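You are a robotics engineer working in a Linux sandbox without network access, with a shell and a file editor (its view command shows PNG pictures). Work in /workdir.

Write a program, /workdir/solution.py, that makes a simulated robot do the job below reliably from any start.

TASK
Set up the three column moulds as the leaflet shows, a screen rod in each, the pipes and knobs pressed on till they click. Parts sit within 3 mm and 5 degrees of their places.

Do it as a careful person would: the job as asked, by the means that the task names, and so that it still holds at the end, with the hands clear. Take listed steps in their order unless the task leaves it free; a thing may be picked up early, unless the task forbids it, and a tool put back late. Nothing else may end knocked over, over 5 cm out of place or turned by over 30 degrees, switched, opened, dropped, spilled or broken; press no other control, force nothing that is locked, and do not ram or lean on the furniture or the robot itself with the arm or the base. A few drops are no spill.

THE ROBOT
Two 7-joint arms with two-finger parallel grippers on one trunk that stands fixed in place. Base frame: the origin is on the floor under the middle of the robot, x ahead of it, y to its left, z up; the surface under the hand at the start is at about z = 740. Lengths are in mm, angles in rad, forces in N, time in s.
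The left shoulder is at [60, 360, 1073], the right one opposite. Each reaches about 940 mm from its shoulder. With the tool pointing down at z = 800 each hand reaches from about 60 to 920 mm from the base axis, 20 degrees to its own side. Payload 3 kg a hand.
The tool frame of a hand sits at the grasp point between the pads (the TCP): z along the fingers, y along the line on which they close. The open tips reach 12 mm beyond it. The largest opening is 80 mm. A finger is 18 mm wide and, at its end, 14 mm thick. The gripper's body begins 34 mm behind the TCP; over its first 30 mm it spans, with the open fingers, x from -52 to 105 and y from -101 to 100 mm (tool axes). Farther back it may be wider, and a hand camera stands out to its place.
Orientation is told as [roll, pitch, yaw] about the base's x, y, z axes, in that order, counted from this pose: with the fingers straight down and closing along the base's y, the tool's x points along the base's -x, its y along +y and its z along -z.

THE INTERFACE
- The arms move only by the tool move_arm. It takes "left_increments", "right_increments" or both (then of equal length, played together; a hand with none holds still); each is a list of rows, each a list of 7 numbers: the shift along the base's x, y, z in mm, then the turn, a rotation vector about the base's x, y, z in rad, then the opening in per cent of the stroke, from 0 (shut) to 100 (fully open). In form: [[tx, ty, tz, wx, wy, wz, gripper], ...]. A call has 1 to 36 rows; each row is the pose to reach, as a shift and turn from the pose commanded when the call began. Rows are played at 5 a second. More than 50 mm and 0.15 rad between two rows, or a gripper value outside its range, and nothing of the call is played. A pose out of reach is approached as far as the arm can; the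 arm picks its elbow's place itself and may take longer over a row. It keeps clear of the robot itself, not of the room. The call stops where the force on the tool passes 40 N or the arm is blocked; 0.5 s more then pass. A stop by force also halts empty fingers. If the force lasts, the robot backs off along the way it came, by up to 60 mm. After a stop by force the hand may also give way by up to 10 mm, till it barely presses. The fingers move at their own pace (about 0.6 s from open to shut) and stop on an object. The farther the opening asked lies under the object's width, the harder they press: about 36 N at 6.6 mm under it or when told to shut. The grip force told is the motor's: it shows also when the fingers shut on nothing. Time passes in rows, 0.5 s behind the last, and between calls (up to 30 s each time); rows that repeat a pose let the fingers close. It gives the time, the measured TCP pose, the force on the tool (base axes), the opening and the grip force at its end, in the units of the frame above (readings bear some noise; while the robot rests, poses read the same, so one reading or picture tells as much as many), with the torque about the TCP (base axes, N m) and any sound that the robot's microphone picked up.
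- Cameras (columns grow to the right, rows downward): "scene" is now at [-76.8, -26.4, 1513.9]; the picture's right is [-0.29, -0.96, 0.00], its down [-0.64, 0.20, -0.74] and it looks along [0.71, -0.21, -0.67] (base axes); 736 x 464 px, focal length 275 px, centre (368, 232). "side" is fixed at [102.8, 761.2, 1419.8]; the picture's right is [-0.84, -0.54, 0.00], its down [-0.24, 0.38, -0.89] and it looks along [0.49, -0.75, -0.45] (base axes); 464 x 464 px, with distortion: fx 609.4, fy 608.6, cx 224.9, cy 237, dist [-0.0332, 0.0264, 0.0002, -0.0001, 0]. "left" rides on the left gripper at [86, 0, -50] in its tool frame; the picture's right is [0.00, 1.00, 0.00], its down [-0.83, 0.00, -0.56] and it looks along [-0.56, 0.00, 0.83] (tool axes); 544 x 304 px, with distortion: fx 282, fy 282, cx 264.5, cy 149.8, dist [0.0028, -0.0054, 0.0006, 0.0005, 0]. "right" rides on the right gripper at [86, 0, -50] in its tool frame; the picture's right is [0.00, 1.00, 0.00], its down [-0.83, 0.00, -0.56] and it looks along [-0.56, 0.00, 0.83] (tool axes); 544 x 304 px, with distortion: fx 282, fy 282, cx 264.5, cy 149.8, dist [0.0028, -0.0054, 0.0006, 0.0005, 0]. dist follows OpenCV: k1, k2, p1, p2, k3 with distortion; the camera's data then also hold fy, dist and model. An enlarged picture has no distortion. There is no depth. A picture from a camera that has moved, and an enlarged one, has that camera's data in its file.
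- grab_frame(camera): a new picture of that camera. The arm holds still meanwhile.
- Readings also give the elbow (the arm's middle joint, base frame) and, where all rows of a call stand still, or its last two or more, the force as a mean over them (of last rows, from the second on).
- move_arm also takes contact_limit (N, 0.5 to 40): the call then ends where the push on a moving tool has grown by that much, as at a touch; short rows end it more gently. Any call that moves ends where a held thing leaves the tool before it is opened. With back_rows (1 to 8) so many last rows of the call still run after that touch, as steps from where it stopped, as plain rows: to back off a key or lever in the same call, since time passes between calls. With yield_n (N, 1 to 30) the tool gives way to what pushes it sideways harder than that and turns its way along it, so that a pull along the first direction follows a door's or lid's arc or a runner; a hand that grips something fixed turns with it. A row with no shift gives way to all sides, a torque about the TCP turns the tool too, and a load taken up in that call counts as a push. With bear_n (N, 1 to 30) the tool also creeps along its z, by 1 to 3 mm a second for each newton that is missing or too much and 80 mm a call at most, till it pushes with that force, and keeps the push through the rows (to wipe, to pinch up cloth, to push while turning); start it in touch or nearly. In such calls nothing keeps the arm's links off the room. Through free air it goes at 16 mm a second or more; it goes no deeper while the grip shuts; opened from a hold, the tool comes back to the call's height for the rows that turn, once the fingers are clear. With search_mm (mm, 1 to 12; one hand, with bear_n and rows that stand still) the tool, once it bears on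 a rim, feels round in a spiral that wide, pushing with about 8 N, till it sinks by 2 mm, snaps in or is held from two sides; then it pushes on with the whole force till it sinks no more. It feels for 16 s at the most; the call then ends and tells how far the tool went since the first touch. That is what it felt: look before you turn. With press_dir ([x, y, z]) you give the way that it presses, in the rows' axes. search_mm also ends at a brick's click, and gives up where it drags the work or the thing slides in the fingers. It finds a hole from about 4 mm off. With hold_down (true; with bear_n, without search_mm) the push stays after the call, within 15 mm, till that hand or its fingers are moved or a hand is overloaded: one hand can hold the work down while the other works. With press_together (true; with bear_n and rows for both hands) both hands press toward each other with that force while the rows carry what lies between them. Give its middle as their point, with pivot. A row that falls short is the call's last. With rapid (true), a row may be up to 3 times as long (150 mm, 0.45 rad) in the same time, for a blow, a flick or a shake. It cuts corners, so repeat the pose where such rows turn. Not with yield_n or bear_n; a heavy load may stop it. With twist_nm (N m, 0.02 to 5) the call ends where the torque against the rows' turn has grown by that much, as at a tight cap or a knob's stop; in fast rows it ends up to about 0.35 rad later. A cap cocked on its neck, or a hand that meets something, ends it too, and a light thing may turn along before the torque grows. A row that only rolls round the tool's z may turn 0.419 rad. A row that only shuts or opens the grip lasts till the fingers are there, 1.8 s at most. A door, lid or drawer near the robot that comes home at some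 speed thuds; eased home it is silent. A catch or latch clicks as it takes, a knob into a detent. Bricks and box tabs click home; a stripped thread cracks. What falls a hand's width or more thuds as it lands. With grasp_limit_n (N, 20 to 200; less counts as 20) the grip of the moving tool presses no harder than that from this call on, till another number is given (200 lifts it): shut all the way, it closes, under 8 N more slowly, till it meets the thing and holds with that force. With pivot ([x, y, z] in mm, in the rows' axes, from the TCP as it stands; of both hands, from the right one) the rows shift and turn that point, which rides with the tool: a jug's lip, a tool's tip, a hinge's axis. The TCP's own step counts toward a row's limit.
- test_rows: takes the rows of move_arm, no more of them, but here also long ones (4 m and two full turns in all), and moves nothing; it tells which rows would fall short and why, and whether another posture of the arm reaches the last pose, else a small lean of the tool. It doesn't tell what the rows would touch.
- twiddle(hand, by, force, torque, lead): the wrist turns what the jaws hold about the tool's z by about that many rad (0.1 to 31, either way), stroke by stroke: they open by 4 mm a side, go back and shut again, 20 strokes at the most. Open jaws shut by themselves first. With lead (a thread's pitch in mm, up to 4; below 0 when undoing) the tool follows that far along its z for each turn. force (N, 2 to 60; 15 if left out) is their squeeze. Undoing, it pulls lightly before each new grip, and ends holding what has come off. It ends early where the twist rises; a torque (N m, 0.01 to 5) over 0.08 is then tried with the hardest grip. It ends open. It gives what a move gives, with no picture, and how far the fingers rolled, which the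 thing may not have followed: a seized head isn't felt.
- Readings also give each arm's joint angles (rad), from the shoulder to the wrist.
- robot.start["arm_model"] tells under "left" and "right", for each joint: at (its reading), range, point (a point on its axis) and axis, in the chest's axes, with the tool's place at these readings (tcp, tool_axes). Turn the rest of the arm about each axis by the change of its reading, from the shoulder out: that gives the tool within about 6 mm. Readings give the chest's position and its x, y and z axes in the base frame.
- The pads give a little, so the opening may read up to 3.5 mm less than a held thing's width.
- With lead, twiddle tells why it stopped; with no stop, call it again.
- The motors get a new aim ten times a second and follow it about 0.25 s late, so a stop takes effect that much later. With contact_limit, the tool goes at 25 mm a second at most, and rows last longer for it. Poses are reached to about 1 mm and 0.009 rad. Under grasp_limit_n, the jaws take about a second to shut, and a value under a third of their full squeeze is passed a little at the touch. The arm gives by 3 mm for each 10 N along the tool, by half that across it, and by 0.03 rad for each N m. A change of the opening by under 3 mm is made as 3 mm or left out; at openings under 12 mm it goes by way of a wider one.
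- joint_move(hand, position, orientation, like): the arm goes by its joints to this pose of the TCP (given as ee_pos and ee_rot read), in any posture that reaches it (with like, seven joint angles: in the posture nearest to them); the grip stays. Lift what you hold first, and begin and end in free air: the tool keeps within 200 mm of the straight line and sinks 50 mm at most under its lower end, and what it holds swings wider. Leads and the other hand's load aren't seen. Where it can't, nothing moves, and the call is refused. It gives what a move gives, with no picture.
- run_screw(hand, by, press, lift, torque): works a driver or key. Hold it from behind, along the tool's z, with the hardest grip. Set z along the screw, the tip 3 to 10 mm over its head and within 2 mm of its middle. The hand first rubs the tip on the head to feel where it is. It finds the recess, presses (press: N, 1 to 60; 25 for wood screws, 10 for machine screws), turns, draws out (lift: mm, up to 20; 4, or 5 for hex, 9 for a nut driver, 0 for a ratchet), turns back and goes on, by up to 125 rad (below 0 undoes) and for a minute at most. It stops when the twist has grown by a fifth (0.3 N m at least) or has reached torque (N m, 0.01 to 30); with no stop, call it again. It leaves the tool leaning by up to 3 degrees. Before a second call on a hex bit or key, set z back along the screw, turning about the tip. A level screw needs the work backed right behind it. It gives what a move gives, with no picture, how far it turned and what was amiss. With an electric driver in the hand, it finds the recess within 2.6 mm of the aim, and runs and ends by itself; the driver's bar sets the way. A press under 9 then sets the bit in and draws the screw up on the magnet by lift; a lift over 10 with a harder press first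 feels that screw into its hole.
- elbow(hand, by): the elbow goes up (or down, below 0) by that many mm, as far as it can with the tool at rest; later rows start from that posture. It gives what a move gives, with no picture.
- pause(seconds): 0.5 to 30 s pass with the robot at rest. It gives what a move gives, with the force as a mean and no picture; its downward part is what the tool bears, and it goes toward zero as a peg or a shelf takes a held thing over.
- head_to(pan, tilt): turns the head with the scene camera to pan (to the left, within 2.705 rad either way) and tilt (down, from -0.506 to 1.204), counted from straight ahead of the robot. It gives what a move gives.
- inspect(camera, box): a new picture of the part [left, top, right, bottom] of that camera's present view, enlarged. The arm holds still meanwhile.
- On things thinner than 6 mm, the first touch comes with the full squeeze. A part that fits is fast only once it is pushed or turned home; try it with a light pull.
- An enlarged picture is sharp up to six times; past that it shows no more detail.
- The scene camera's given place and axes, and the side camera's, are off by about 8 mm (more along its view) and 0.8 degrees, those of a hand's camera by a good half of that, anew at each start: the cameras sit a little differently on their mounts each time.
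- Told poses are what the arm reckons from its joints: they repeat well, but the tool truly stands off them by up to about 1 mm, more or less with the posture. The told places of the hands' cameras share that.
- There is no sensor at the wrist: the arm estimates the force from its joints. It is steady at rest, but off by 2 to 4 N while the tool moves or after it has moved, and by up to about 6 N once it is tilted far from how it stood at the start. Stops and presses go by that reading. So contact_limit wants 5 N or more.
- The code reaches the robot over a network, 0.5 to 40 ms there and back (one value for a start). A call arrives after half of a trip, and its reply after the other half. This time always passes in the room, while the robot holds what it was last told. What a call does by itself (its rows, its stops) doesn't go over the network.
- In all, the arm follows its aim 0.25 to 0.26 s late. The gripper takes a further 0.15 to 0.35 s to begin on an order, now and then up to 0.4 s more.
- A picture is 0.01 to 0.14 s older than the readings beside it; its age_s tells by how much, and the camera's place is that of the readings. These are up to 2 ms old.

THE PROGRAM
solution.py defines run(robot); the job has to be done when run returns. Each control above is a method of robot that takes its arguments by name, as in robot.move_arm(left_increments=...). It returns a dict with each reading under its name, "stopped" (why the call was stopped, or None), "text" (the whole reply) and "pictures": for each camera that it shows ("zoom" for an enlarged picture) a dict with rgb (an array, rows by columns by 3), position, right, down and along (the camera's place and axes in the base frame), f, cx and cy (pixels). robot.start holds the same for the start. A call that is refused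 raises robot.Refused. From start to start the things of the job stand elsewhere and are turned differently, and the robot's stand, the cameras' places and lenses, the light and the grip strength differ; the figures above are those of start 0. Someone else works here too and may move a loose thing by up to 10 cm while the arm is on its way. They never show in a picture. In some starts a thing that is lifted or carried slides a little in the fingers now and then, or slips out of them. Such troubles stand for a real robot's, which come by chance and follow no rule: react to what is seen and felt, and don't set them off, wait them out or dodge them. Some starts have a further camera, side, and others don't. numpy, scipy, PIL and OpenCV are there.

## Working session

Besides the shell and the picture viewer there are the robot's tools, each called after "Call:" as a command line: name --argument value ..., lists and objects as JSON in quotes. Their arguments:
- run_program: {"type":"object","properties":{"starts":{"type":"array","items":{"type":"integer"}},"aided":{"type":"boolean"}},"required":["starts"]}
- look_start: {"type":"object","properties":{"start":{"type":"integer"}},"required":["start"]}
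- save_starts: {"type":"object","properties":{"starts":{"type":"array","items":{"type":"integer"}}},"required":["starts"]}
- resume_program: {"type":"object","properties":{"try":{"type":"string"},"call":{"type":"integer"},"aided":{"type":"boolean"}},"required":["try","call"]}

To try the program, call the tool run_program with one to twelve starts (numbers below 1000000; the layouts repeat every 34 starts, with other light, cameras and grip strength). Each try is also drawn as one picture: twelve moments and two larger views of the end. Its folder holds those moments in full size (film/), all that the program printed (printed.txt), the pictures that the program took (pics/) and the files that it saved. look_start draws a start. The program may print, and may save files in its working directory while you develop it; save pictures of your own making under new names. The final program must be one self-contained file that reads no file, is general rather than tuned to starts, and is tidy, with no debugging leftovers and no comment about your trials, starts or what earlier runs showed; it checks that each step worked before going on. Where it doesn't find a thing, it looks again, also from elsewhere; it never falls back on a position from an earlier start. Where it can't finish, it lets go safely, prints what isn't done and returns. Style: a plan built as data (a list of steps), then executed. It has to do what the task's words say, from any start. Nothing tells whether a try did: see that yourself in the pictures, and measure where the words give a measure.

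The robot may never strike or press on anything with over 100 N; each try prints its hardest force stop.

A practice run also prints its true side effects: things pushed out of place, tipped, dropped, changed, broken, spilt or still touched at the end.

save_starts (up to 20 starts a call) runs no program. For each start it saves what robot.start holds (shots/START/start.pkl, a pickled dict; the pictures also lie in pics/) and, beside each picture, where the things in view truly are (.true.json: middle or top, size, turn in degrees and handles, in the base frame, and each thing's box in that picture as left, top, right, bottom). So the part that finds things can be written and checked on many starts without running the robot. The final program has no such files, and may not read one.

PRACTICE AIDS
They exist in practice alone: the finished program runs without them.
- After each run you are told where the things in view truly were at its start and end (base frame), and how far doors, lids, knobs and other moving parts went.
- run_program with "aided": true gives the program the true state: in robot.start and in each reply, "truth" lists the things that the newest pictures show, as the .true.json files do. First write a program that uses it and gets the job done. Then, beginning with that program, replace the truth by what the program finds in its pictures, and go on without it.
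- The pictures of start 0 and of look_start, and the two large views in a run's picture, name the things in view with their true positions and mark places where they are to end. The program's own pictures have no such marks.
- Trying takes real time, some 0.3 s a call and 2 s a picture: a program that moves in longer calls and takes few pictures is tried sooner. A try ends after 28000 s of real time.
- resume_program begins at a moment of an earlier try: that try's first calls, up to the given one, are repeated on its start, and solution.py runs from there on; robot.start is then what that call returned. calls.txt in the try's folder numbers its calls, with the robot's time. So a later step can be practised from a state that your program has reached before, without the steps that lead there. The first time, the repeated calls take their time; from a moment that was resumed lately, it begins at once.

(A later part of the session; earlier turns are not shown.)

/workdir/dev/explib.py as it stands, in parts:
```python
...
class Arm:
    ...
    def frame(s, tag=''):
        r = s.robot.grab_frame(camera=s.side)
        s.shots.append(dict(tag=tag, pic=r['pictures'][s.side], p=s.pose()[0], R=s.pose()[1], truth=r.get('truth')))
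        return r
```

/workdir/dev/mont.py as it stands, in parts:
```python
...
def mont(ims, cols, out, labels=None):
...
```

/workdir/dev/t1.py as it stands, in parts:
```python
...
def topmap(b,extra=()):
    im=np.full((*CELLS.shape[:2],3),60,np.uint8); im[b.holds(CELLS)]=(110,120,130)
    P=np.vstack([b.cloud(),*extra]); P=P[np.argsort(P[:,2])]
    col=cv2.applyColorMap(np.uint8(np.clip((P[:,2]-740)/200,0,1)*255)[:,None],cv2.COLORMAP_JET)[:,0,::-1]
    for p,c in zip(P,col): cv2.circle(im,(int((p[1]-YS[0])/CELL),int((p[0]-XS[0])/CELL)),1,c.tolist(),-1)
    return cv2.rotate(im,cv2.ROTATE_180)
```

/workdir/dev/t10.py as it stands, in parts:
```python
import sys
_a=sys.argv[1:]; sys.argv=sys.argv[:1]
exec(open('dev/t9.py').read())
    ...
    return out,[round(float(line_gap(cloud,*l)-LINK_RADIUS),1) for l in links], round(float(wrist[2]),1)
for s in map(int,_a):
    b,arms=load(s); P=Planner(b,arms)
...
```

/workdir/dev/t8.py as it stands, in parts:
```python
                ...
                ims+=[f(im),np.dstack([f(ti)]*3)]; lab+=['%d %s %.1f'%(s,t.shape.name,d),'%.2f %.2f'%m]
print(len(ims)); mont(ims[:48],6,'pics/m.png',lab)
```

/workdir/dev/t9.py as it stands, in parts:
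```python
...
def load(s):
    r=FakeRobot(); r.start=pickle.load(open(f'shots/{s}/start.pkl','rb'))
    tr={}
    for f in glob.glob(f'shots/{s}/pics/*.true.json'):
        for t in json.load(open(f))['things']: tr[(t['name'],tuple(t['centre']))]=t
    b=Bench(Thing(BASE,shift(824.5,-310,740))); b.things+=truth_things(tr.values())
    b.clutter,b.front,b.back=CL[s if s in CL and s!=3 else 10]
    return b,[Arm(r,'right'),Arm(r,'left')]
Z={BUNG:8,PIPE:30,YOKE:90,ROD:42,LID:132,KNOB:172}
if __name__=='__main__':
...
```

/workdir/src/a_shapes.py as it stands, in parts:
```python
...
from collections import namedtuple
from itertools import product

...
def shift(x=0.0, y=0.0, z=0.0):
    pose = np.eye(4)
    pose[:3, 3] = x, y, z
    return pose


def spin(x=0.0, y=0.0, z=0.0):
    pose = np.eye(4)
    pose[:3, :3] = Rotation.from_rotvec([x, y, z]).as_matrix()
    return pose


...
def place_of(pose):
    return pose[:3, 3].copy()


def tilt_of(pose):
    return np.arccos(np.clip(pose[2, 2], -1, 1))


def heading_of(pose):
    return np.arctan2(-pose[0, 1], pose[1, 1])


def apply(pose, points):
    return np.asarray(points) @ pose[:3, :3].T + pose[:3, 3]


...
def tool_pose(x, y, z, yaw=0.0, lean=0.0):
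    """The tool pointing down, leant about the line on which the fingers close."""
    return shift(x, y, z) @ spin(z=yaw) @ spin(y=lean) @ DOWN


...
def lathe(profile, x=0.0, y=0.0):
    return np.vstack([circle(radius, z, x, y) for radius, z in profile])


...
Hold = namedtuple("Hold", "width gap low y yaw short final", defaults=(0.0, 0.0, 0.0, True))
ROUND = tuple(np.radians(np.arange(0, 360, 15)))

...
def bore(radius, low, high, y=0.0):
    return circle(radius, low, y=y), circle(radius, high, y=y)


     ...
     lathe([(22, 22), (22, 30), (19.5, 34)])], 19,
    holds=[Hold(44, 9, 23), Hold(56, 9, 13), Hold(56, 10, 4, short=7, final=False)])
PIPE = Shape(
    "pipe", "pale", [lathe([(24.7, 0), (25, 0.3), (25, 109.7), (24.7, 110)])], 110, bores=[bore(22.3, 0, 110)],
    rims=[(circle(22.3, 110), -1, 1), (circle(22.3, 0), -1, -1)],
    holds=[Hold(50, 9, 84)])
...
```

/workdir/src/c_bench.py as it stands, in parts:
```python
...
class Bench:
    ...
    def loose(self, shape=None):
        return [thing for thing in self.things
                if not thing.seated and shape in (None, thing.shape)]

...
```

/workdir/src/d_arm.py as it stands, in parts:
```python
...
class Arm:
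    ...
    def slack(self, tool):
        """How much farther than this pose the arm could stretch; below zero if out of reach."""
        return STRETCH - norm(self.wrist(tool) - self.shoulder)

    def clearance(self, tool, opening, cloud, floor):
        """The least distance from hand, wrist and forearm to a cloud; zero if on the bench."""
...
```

```bash
cd /workdir; python - <<'EOF'
import re
p='src/a_shapes.py'; s=open(p).read()
s=s.replace("""holds=[Hold(44, 9, 23), Hold(56, 9, 13), Hold(56, 10, 4, short=7, final=False)])""",
"""holds=[Hold(44, 9, 23), Hold(56, 9, 13), Hold(44, 9, 23, short=3, final=False),
           Hold(56, 9, 10, short=8, final=False)])""")
s=s.replace("ROUND = tuple(np.radians(np.arange(0, 360, 15)))","ROUND = tuple(np.radians(np.arange(0, 360, 7.5)))")
s=s.replace('''    "pipe", "pale", [lathe([(24.7, 0), (25, 0.3), (25, 109.7), (24.7, 110)])], 110, bores=[bore(22.3, 0, 110)],
    rims=''','''    "pipe", "pale", [lathe([(24.7, 0), (25, 0.3), (25, 109.7), (24.7, 110)])], 110,
    bores=[bore(22.3, 0, 110)], rims=''')
open(p,'w').write(s)
EOF
cat > src/e_plan.py <<'EOF'
# ---------------------------------------------------------------- choosing grasps

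# One carry: the part, taken at `source` by an arm whose tool has the pose `grip` in the part's
# frame, and brought to `goal`, which is either its place or a free spot on the bench.
Leg = namedtuple("Leg", "cost arm thing hold grip source goal final")
LEANS = (0.0, 0.17, -0.17, 0.32, -0.32, 0.47, -0.47, 0.6, -0.6)
STEEP_LEANS = (0.67, 0.74, 0.82)
LEAN_COST, CARRY_COST, LEAST_GAP, NEIGHBOURHOOD = 40.0, 45.0, 2.5, 230.0


def grip_of(hold, lean):
    """The tool's pose in a standing part's frame."""
    tips = 12 * np.cos(lean) + 9 * abs(np.sin(lean))
    middle = shift(0, hold.y, hold.low + tips) @ spin(z=hold.yaw)
    return middle @ tool_pose(np.sign(lean) * hold.short, 0, 0, lean=lean)


def opening_of(hold):
    return min(hold.width + 2 * hold.gap, WIDEST)


def cheapest(legs):
    return min(filter(None, legs), key=lambda leg: leg.cost, default=None)


def distance(first, second):
    return norm(first[:2, 3] - second[:2, 3])


class Planner:
    """Finds the next carry that brings a part to its place, or nearer to it."""

    def __init__(self, bench, arms):
        self.bench, self.arms = bench, arms

    def stance(self, arm, shape, pose, hold, grip, cloud):
        """The cost of the best way to hold a part at a pose, and the pose turned to suit it."""
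        if norm(place_of(pose) - arm.shoulder) > STRETCH + FLANGE + 100:
            return None
        options = []
        for turn in shape.turns:
            turned = pose @ spin(z=turn)
            tool = turned @ grip
            slack, (yaw, off) = arm.slack(tool), arm.yaw(tool)
            outward = yaw - np.arctan2(*(tool[:3, 3] - arm.shoulder)[1::-1])
            if slack > 1.5 and off < YAW_PLAY:
                options.append((0.4 * max(25 - slack, 0) + 2 * abs(outward), turned))
        best, near = None, cloud[norm(cloud[:, :2] - pose[:2, 3], axis=1) < 400]
        for cost, turned in sorted(options, key=lambda option: option[0]):
            if best and cost > best[0]:
                break
            gap = arm.clearance(turned @ grip, opening_of(hold), near, self.bench.floor)
            cost += 0.04 * (FAR - gap) ** 2 + 4 * max(8 - gap, 0)
            if gap > LEAST_GAP and (best is None or cost < best[0]):
                best = cost, turned
        return best

    def puts(self, shape, seat):
        """The ways to hold a part in its place, the best first."""
        cloud, legs = self.bench.cloud(), []
        holds = [hold for hold in shape.holds if hold.final]
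        for lean, arm, hold in product(LEANS, self.arms, holds):
            grip = grip_of(hold, lean)
            put = self.stance(arm, shape, seat, hold, grip, cloud)
            if put:
                cost = put[0] + LEAN_COST * abs(lean) + 3 * holds.index(hold)
                legs.append(Leg(cost, arm, None, hold, grip, None, put[1], True))
        return sorted(legs, key=lambda leg: leg.cost)

    def direct(self, thing, pose, puts, without=()):
        """The best carry from a pose on the bench straight to the part's place."""
        cloud, best = self.bench.cloud((thing, *without)), None
        for put in puts:
            if best and put.cost > best.cost:
                break
            take = self.stance(put.arm, thing.shape, pose, put.hold, put.grip, cloud)
            if take:
                leg = put._replace(cost=put.cost + take[0], thing=thing, source=take[1])
                best = cheapest([best, leg])
        return best

    def takes(self, thing, without=()):
        """The ways to pick a part up at all, the best first."""
        cloud, legs = self.bench.cloud((thing, *without)), []
        for lean, arm, hold in product(LEANS + STEEP_LEANS, self.arms, thing.shape.holds):
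            cost = LEAN_COST * abs(lean) + hold.short + 10 * self.arms.index(arm)
            if legs and cost > cheapest(legs).cost + 15:
                continue
            grip = grip_of(hold, lean)
            take = self.stance(arm, thing.shape, thing.pose, hold, grip, cloud)
            if take:
                legs.append(Leg(cost + take[0], arm, thing, hold, grip, take[1], None, False))
        return sorted(legs, key=lambda leg: leg.cost)

    def spots(self, thing, cloud):
        """Free poses on the bench for a part, the near and roomy ones first."""
        bench, found = self.bench, []
        foot = thing.shape.cloud[::max(1, len(thing.shape.cloud) // 80)] * (1, 1, 0)
        others, heading = cKDTree(cloud[:, :2]), spin(z=heading_of(bench.base.pose))
        for x, y in product(XS[::12], YS[::12]):
            pose = shift(x, y, bench.floor) @ heading
            points = apply(pose, foot)
            if bench.holds(points, 20).all():
                room = others.query(points[:, :2], distance_upper_bound=80)[0].min()
                if room > 20:
                    found.append((0.1 * distance(pose, thing.pose) - min(room, 70), pose))
        return [pose for _, pose in sorted(found, key=lambda pair: pair[0])]

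    def relay(self, thing, worth):
        """The best carry to a free spot, given what it costs to go on from each spot."""
        cloud, legs, onward = self.bench.cloud([thing]), [], {}
        spots = self.spots(thing, cloud)
        for take in self.takes(thing)[:6]:
            for k, spot in enumerate(spots):
                put = self.stance(take.arm, thing.shape, spot, take.hold, take.grip, cloud)
                if put and k not in onward:
                    onward[k] = worth(spot)
                if put and onward[k] is not None:
                    way = 0.03 * distance(spot, thing.pose)
                    legs.append(take._replace(cost=CARRY_COST + take.cost + put[0] + way
                                              + onward[k], goal=put[1]))
                if len(legs) >= 10:
                    break
            if legs:
                break
        return cheapest(legs)

    def clear_way(self, part, helps):
        """The best carry that takes another loose part out of the way of this one."""
        near = [other for other in self.bench.loose()
                if other is not part and distance(other.pose, part.pose) < NEIGHBOURHOOD]
        for groups in ([[other] for other in near], combinations(near, 2), [near]):
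            legs = []
            for group in groups:
                rest = helps(group)
                if rest is not None:
                    legs += [self.relay(other, lambda spot: rest if distance(spot, part.pose)
                                        > NEIGHBOURHOOD else None) for other in group]
            if any(legs):
                return cheapest(legs)
        return None

    def next_leg(self, shape, seat):
        parts, puts = self.bench.loose(shape), self.puts(shape, seat)
        best = cheapest(self.direct(part, part.pose, puts) for part in parts)
        if not puts or best and best.cost < puts[0].cost + CARRY_COST:
            return best

        def cost_of(leg, extra=0.0):
            return leg and leg.cost + extra

        for part in parts:
            legs = [self.relay(part, lambda spot: cost_of(self.direct(part, spot, puts)))]
            if not (best or legs[0]):
                legs.append(self.clear_way(part, lambda blockers: cost_of(
                    cheapest(self.takes(part, blockers)), CARRY_COST + puts[0].cost)))
            best = cheapest([best, *legs])
        return best


EOF
sed -i 's/^from itertools import product/from itertools import combinations, product/' src/a_shapes.py
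sed -i 's/Z={BUNG:8,PIPE:30,YOKE:90/Z={BUNG:8,PIPE:30,YOKE:95/' dev/t9.py
(python dev/t9.py 0 1 2 3 4 5 6 7 8 9 > /tmp/a.txt &  python dev/t9.py 10 11 12 13 14 15 16 17 18 19 > /tmp/b.txt; wait); cat /tmp/a.txt /tmp/b.txt | sed 's/ 0\/30,30/ ./g'
```

```text
0 26s  |bung 10/20,7 27/9,13 [l bung>[624  32]]38/10,11 10/20,7 |pipe 0/29,28 0/30,28 10/27,28 |yoke 0/4,4 |rod 0/30,8 0/30,8 0/30,8 |lid 18/30,9 18/30,9 18/30,9 |knob 0/27,18 0/29,18 0/30,18
1 13s  |bung 18/21,10 10/20,13 [r pipe>[648   8]]18/30,30 NONE [array([884.,  32.])] |pipe 0/30,28 0/30,28 0/28,28 |yoke [r yoke>[ 672 -160]]0/30,30 0/30,4 |rod 0/30,8 0/30,8 0/23,8 |lid 18/30,9 18/30,9 18/30,9 |knob 0/30,18 0/28,18 0/30,18
2 17s  |bung 18/26,8 18/14,13 [r pipe>[624 -88]]0/30,30 27/7,12 |pipe 0/30,27 0/30,24 10/16,28 |yoke [r yoke>[ 624 -112]]10/20,30 0/30,4 |rod 0/30,8 0/30,8 0/24,8 |lid 18/30,9 18/30,9 18/29,9 |knob 0/30,18 0/29,18 0/30,18
3 24s  |bung 10/11,7 0/8,13 [l bung>[ 624 -280]]34/14,30 18/29,10 |pipe 0/30,28 0/30,28 10/21,28 |yoke [r knob>[ 600 -112]]0/30,28 [r knob>[696 -64]]0/29,29 [r rod>[ 720 -544]]0/30,30 [r knob>[624 -40]]0/30,30 [r yoke>[ 648 -304]]10/21,30 |rod 0/30,8 0/30,8 0/30,8 |lid 18/29,9 18/30,9 18/30,9 |knob 0/30,18 0/29,18 0/28,18
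4 15s  |bung 10/10,5 0/8,13 [l bung>[624  32]]34/6,14s 10/21,7 |pipe 0/30,28 0/29,28 10/29,28 |yoke [r yoke>[ 672 -184]]0/30,30 0/25,4 |rod 0/30,8 0/30,8 0/30,8 |lid 18/30,9 18/30,9 27/29,11 |knob 0/30,18 0/30,18 0/30,18
5 17s  |bung 18/12,10 10/18,13 [r pipe>[ 624 -448]]0/28,30 27/8,13 |pipe 0/30,28 0/30,28 10/30,26 |yoke [r yoke>[ 696 -112]]0/30,30 0/30,4 |rod 0/30,8 0/28,8 10/28,8 |lid 18/30,9 18/30,9 18/30,9 |knob 0/30,18 0/29,18 0/30,18
6 43s  |bung 27/15,13 [l bung>[624  32]]10/20,18 10/16,13 [r pipe>[ 672 -160]]0/30,28 [r pipe>[624   8]]18/28,28 [r bung>[792 -16]]F27/5,13s 18/22,10 |pipe 0/30,28 0/29,28 0/30,28 |yoke [r yoke>[ 696 -112]]0/30,30 0/30,4 |rod 0/30,8 0/30,8 0/28,8 |lid 18/30,9 18/30,9 18/29,9 |knob 0/30,18 0/30,18 0/30,18
7 30s  |bung 18/29,10 10/3,13 [r bung>[624 -64]]38/3,29 18/26,10 |pipe 0/30,28 0/30,28 0/30,28 |yoke [r yoke>[ 672 -160]]10/17,27 0/30,4 |rod 0/30,8 0/30,8 0/30,8 |lid 18/30,9 18/30,9 27/30,11 |knob 0/30,18 0/27,18 0/30,18
8 18s  |bung 34/13,13 0/6,13 [r bung>[624  32]]18/6,25s 18/27,10 |pipe 0/30,28 0/30,28 10/23,30 |yoke [r yoke>[ 672 -232]]0/30,30 0/24,4 |rod 0/30,8 0/30,8 0/30,8 |lid 18/30,9 18/30,9 18/28,9 |knob 0/30,18 0/29,18 0/30,18
9 35s  |bung 27/7,10 0/3,13 [l bung>[ 624 -160]]18/12,10 18/28,10 |pipe 0/30,28 0/29,28 0/26,28 |yoke [r yoke>[ 696 -112]]0/26,30 0/30,4 |rod 0/30,8 0/30,8 0/30,8 |lid 18/30,9 18/30,9 18/30,9 |knob 0/30,18 0/28,18 0/30,18
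10 13s  |bung 10/20,7 10/7,13 [r pipe>[624   8]]27/30,29 NONE [array([868.,  18.])] |pipe 0/30,28 0/30,28 0/30,28 |yoke [r yoke>[ 696 -112]]0/25,30 0/30,4 |rod 0/30,8 0/29,8 0/30,8 |lid 18/30,9 18/30,9 18/30,9 |knob 0/30,18 0/28,18 0/30,18
11 13s  |bung 10/21,7 0/26,13 [l bung>[744 -40]]34/23,14s 18/29,10 |pipe 0/30,28 0/30,28 18/24,30 |yoke [r yoke>[ 696 -112]]0/18,30 0/30,4 |rod 0/30,8 0/30,8 0/24,8 |lid 18/30,9 18/30,9 18/30,9 |knob 0/30,18 0/29,18 0/30,18
12 20s  |bung 10/30,7 10/6,13 [r pipe>[ 648 -256]]10/30,30 [l bung>[624  32]]18/12,27 18/24,10 |pipe 0/30,28 0/28,28 0/30,28 |yoke [r yoke>[ 672 -304]]0/28,30 0/24,4 |rod 0/30,8 0/26,8 0/29,8 |lid 18/30,9 18/30,9 18/30,9 |knob 0/29,18 0/30,18 0/30,18
13 15s  |bung 18/23,9 10/20,13 34/4,13 |pipe 0/30,28 0/30,28 0/27,28 |yoke [r yoke>[624 -88]]0/30,30 0/25,4 |rod 0/30,8 0/30,8 0/27,8 |lid 18/30,9 18/30,9 18/30,9 |knob 0/30,18 0/29,18 0/30,18
14 12s  |bung 18/21,10 0/20,13 [l bung>[624 -16]]34/19,30 18/29,10 |pipe 0/30,28 0/30,28 10/26,28 |yoke [r yoke>[ 672 -280]]0/30,30 0/22,4 |rod 0/30,8 0/30,8 0/23,8 |lid 18/30,9 18/30,9 18/30,9 |knob 0/30,18 0/30,18 0/30,18
15 14s  |bung 18/30,10 0/21,13 [l bung>[624 -16]]18/15,30 18/30,10 |pipe 0/30,28 0/30,28 18/30,23 |yoke [r yoke>[ 720 -112]]18/22,30 0/27,4 |rod 0/30,8 0/30,8 0/28,8 |lid 18/30,9 18/30,9 18/30,9 |knob 0/30,18 0/30,18 0/30,18
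16 18s  |bung 10/9,7 0/9,13 [r pipe>[ 648 -232]]0/30,30 [l bung>[768 -40]]38/17,10s 18/17,10 |pipe 0/30,28 0/30,28 0/30,28 |yoke [r yoke>[ 672 -136]]10/17,30 0/30,4 |rod 0/30,8 0/30,8 10/30,8 |lid 18/30,9 18/30,9 18/30,9 |knob 0/30,18 0/30,18 0/30,18
17 17s  |bung 10/30,7 0/8,13 [l bung>[624 -16]]10/5,24 10/27,7 |pipe 0/30,28 0/30,28 0/26,28 |yoke [r yoke>[ 672 -280]]0/30,30 0/22,4 |rod 0/30,8 0/30,8 10/28,8 |lid 18/30,9 18/30,9 27/30,11 |knob 0/29,18 0/30,18 0/30,18
18 10s  |bung 18/25,10 0/15,13 10/22,7 |pipe 0/30,28 0/30,28 18/17,30 |yoke [r yoke>[ 696 -112]]10/20,30 0/30,4 |rod 0/30,8 0/30,8 18/30,8 |lid 18/30,9 18/30,9 18/30,9 |knob 0/30,18 0/30,18 0/30,18
19 17s  |bung 18/29,10 0/9,13 [r pipe>[624  32]]0/30,30 [l bung>[840 -16]]27/15,20s 27/22,13 |pipe 0/30,28 0/30,28 0/30,28 |yoke [r yoke>[ 672 -136]]0/30,30 0/30,4 |rod 0/30,8 0/28,8 0/28,8 |lid 18/30,9 18/30,9 18/30,9 |knob 0/27,18 0/28,18 0/30,18
```

```bash
cd /workdir; cat > dev/t11.py <<'EOF'
import sys
_a=sys.argv[1:]; sys.argv=sys.argv[:1]
exec(open('dev/t10.py').read().replace("_a=sys.argv[1:]; sys.argv=sys.argv[:1]","").split("for s in map")[0])
ims=[]
for s in map(int,_a):
    b,arms=load(s); P=Planner(b,arms); ims.append(topmap(b)[50:260,20:540])
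    print(s,[(t.shape.name[0],*place_of(t.pose)[:2].astype(int).tolist()) for t in b.loose()])
    far=max(b.loose(BUNG),key=lambda t:t.pose[0,3])
    for t in b.loose(BUNG):
        if t is not far: b.things.remove(t)
    for wo in ([],b.loose(PIPE)):
        print('  ',[(l.arm.side,l.hold.width,l.hold.short,round(tilt_of(l.grip@DOWN),2).item(),round(l.cost),parts(l.arm,l.source@l.grip,opening_of(l.hold),b.cloud([far,*wo]))) for l in P.takes(far,wo)[:2]])
mont(ims,1,'pics/m.png',_a)
EOF
python dev/t11.py 1 10 3
```

```text
1 [('b', 652, 20), ('r', 612, -464), ('l', 657, -616), ('b', 734, 3), ('r', 745, -499), ('l', 748, -595), ('b', 884, 32), ('r', 834, -482), ('l', 838, -606), ('y', 706, -311), ('p', 609, -144), ('k', 593, -253), ('p', 735, -116), ('k', 612, -328), ('p', 849, -65), ('k', 623, -397)]
   []
   [('left', 44, 0.0, 0.67, 71, ([30.0, 13.8, 7.9, 30.0, 30.0, 30.0, 30.0, 30.0], [30.9, 11.9, 22.0], 890.3)), ('left', 44, 3, 0.6, 72, ([30.0, 17.0, 7.8, 30.0, 30.0, 30.0, 30.0, 30.0], [38.0, 26.2, 34.3], 902.7))]
10 [('b', 630, 16), ('r', 611, -507), ('l', 752, -692), ('b', 724, -31), ('r', 640, -438), ('l', 655, -600), ('b', 868, 18), ('r', 756, -501), ('l', 833, -630), ('y', 723, -308), ('p', 612, -98), ('k', 589, -265), ('p', 735, -109), ('k', 645, -233), ('p', 869, -63), ('k', 622, -329)]
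   []
   [('left', 44, 0.0, 0.6, 61, ([25.3, 13.0, 10.8, 30.0, 30.0, 30.0, 30.0, 30.0], [38.9, 29.3, 31.9], 900.3)), ('left', 44, 0.0, 0.6, 62, ([19.2, 7.8, 30.0, 15.6, 30.0, 30.0, 30.0, 30.0], [43.1, 30.6, 34.9], 903.3))]
3 [('b', 621, 18), ('r', 639, -537), ('l', 637, -656), ('b', 731, -13), ('r', 635, -460), ('l', 726, -616), ('b', 859, -7), ('r', 807, -536), ('l', 825, -623), ('y', 736, -308), ('p', 627, -83), ('k', 670, -193), ('p', 737, -108), ('k', 591, -214), ('p', 840, -121), ('k', 639, -369)]
   [('left', 44, 0.0, 0.6, 57, ([14.4, 19.5, 15.5, 30.0, 30.0, 30.0, 30.0, 30.0], [40.5, 25.0, 31.3], 899.7)), ('left', 56, 0.0, 0.6, 58, ([14.5, 17.9, 15.1, 30.0, 30.0, 30.0, 30.0, 30.0], [31.4, 15.0, 21.3], 889.7))]
   [('right', 44, 3, 0.6, 40, ([18.6, 30.0, 30.0, 30.0, 30.0, 30.0, 30.0, 30.0], [62.4, 47.8, 95.7], 912.0)), ('right', 44, 0.0, 0.6, 40, ([16.5, 30.0, 30.0, 30.0, 30.0, 30.0, 30.0, 30.0], [64.2, 46.0, 95.3], 911.9))]
```

View /workdir/pics/m.png

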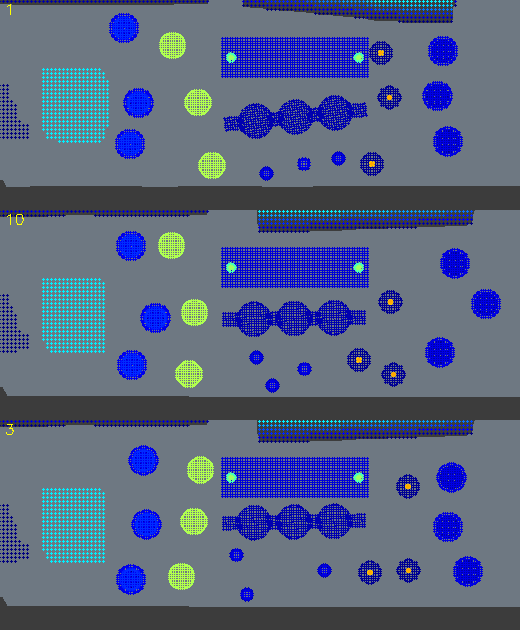

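```bash
cd /workdir; python - <<'EOF'
p='src/e_plan.py'; s=open(p).read()
a=s.index("    def clear_way"); 
s=s[:a]+'''    def clear_way(self, part):
        """The best carry that takes another loose part out of the way of this one."""
        others = [other for other in self.bench.loose() if other is not part]

        def gap(take, other, pose):
            return take.arm.clearance(take.source @ take.grip, opening_of(take.hold),
                                      apply(pose, other.shape.cloud), self.bench.floor)

        def blockers(take):
            return [other for other in others if gap(take, other, other.pose) <= LEAST_GAP]

        takes = sorted(self.takes(part, others),
                       key=lambda take: take.cost + CARRY_COST * len(blockers(take)))
        for take in takes[:4]:
            rest = take.cost + CARRY_COST * len(blockers(take))
            best = cheapest(self.relay(other, lambda spot: rest if gap(take, other, spot) > FAR - 1
                                       else None) for other in blockers(take))
            if best:
                return best
        return None

    def next_leg(self, shape, seat):
        parts, puts = self.bench.loose(shape), self.puts(shape, seat)
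        best = cheapest(self.direct(part, part.pose, puts) for part in parts)
        if not puts or best and best.cost < puts[0].cost + CARRY_COST:
            return best
        for part in parts:
            def onward(spot):
                leg = self.direct(part, spot, puts)
                return leg and leg.cost

            best = cheapest([best, self.relay(part, onward)])
        return best or cheapest(self.clear_way(part) for part in parts)


'''
s=s.replace('''        others, heading = cKDTree(cloud[:, :2]), spin(z=heading_of(bench.base.pose))
        for x, y in product(XS[::12], YS[::12]):
            pose = shift(x, y, bench.floor) @ heading
''','''        others = cKDTree(cloud[:, :2])
        yaws = [0.0] if thing.shape.round else np.radians([0, 30, -30, 60, -60, 90])
        for x, y, yaw in product(XS[::12], YS[::12], yaws):
            pose = shift(x, y, bench.floor) @ spin(z=yaw)
''')
s=s.replace("found.append((0.1 * distance(pose, thing.pose) - min(room, 70), pose))","way = 0.1 * distance(pose, thing.pose) + 10 * abs(yaw)\n                    found.append((way - min(room, 70), pose))")
s=s.replace("LEAN_COST, CARRY_COST, LEAST_GAP, NEIGHBOURHOOD = 40.0, 45.0, 2.5, 230.0","LEAN_COST, CARRY_COST, LEAST_GAP = 40.0, 45.0, 2.5")
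s=s.replace("def direct(self, thing, pose, puts, without=()):","def direct(self, thing, pose, puts):").replace("cloud, best = self.bench.cloud((thing, *without)), None","cloud, best = self.bench.cloud([thing]), None")
open(p,'w').write(s)
EOF
sed -i 's/^from itertools import combinations, product/from itertools import product/' src/a_shapes.py
(python dev/t9.py 0 1 2 3 4 5 6 7 8 9 > /tmp/a.txt &  python dev/t9.py 10 11 12 13 14 15 16 17 18 19 > /tmp/b.txt; wait); cat /tmp/a.txt /tmp/b.txt | sed 's/ 0\/30,30/ ./g; s/|rod.*//; s/|pipe.*|yoke/|yoke/'
```

```text
0 27s  |bung 10/20,7 27/9,13 [l bung>[624  32]]38/10,11 10/20,7 |yoke 0/4,4 
1 16s  |bung 18/21,10 10/20,13 [r pipe>[ 768 -688]]18/30,30 [l bung>[624   8]]38/8,23 18/30,10 |yoke [r yoke>[ 672 -184]]0/30,30 0/26,4 
2 13s  |bung 18/26,8 18/14,13 [r pipe>[648 -64]]0/30,30 27/7,12 |yoke [r yoke>[ 624 -112]]10/20,30 0/30,4 
3 14s  |bung 10/11,7 0/8,13 [l bung>[ 624 -280]]34/14,30 18/29,10 |yoke [r yoke>[720 -64]]10/21,30 0/29,4 
4 14s  |bung 10/10,5 0/8,13 [l bung>[624  32]]34/6,14s 10/21,7 |yoke [r yoke>[ 672 -160]]0/30,30 0/29,4 
5 13s  |bung 18/12,10 10/18,13 [r pipe>[672 -16]]0/28,30 27/8,13 |yoke [r yoke>[ 672 -112]]0/30,26 0/30,4 
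6 35s  |bung 27/15,13 [l bung>[624  32]]10/20,18 10/16,13 [r pipe>[672   8]]0/30,30 [r pipe>[ 720 -616]]18/28,30 34/3,13 |yoke [r yoke>[ 672 -160]]0/30,30 0/28,4 
7 28s  |bung 18/29,10 10/3,13 [r bung>[624 -64]]38/3,29 18/26,10 |yoke [r yoke>[ 696 -112]]10/17,30 0/30,4 
8 18s  |bung 34/13,13 0/6,13 [r bung>[624  32]]18/6,25s 18/27,10 |yoke [r yoke>[ 696 -112]]0/30,30 0/30,4 
9 34s  |bung 27/7,10 0/3,13 [l bung>[ 624 -160]]18/12,10 18/28,10 |yoke [r yoke>[ 672 -328]]0/26,26 0/26,4 
10 18s  |bung 10/20,7 10/7,13 [r pipe>[ 648 -160]]27/30,24 [l bung>[624  32]]34/11,8 18/23,10 |yoke [r yoke>[ 672 -160]]0/25,30 0/29,4 
11 13s  |bung 10/21,7 0/26,13 [l bung>[744 -40]]34/23,14s 18/29,10 |yoke [r yoke>[ 672 -112]]0/18,30 0/30,4 
12 15s  |bung 10/30,7 10/6,13 [r pipe>[648 -16]]10/30,29 34/4,10 |yoke [r yoke>[ 672 -304]]0/28,30 0/24,4 
13 13s  |bung 18/23,9 10/20,13 34/4,13 |yoke [r yoke>[624 -88]]0/30,30 0/25,4 
14 12s  |bung 18/21,10 0/20,13 [l bung>[624 -16]]34/19,30 18/29,10 |yoke [r yoke>[ 672 -280]]0/30,30 0/22,4 
15 14s  |bung 18/30,10 0/21,13 [l bung>[624 -16]]18/15,30 18/30,10 |yoke [r yoke>[ 672 -112]]18/22,30 0/30,4 
16 16s  |bung 10/9,7 0/9,13 [r pipe>[ 648 -232]]0/30,30 [l bung>[768 -40]]38/17,10s 18/17,10 |yoke [r yoke>[ 672 -184]]10/17,30 0/27,4 
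17 16s  |bung 10/30,7 0/8,13 [l bung>[624 -16]]10/5,24 10/27,7 |yoke [r yoke>[ 672 -280]]0/30,30 0/22,4 
18 9s  |bung 18/25,10 0/15,13 10/22,7 |yoke [r yoke>[ 672 -112]]10/20,30 0/30,4 
19 16s  |bung 18/29,10 0/9,13 [r pipe>[624 -64]]0/30,28 [l bung>[840 -16]]27/15,20s 27/22,13 |yoke [r yoke>[ 672 -136]]0/30,30 0/28,4 
```

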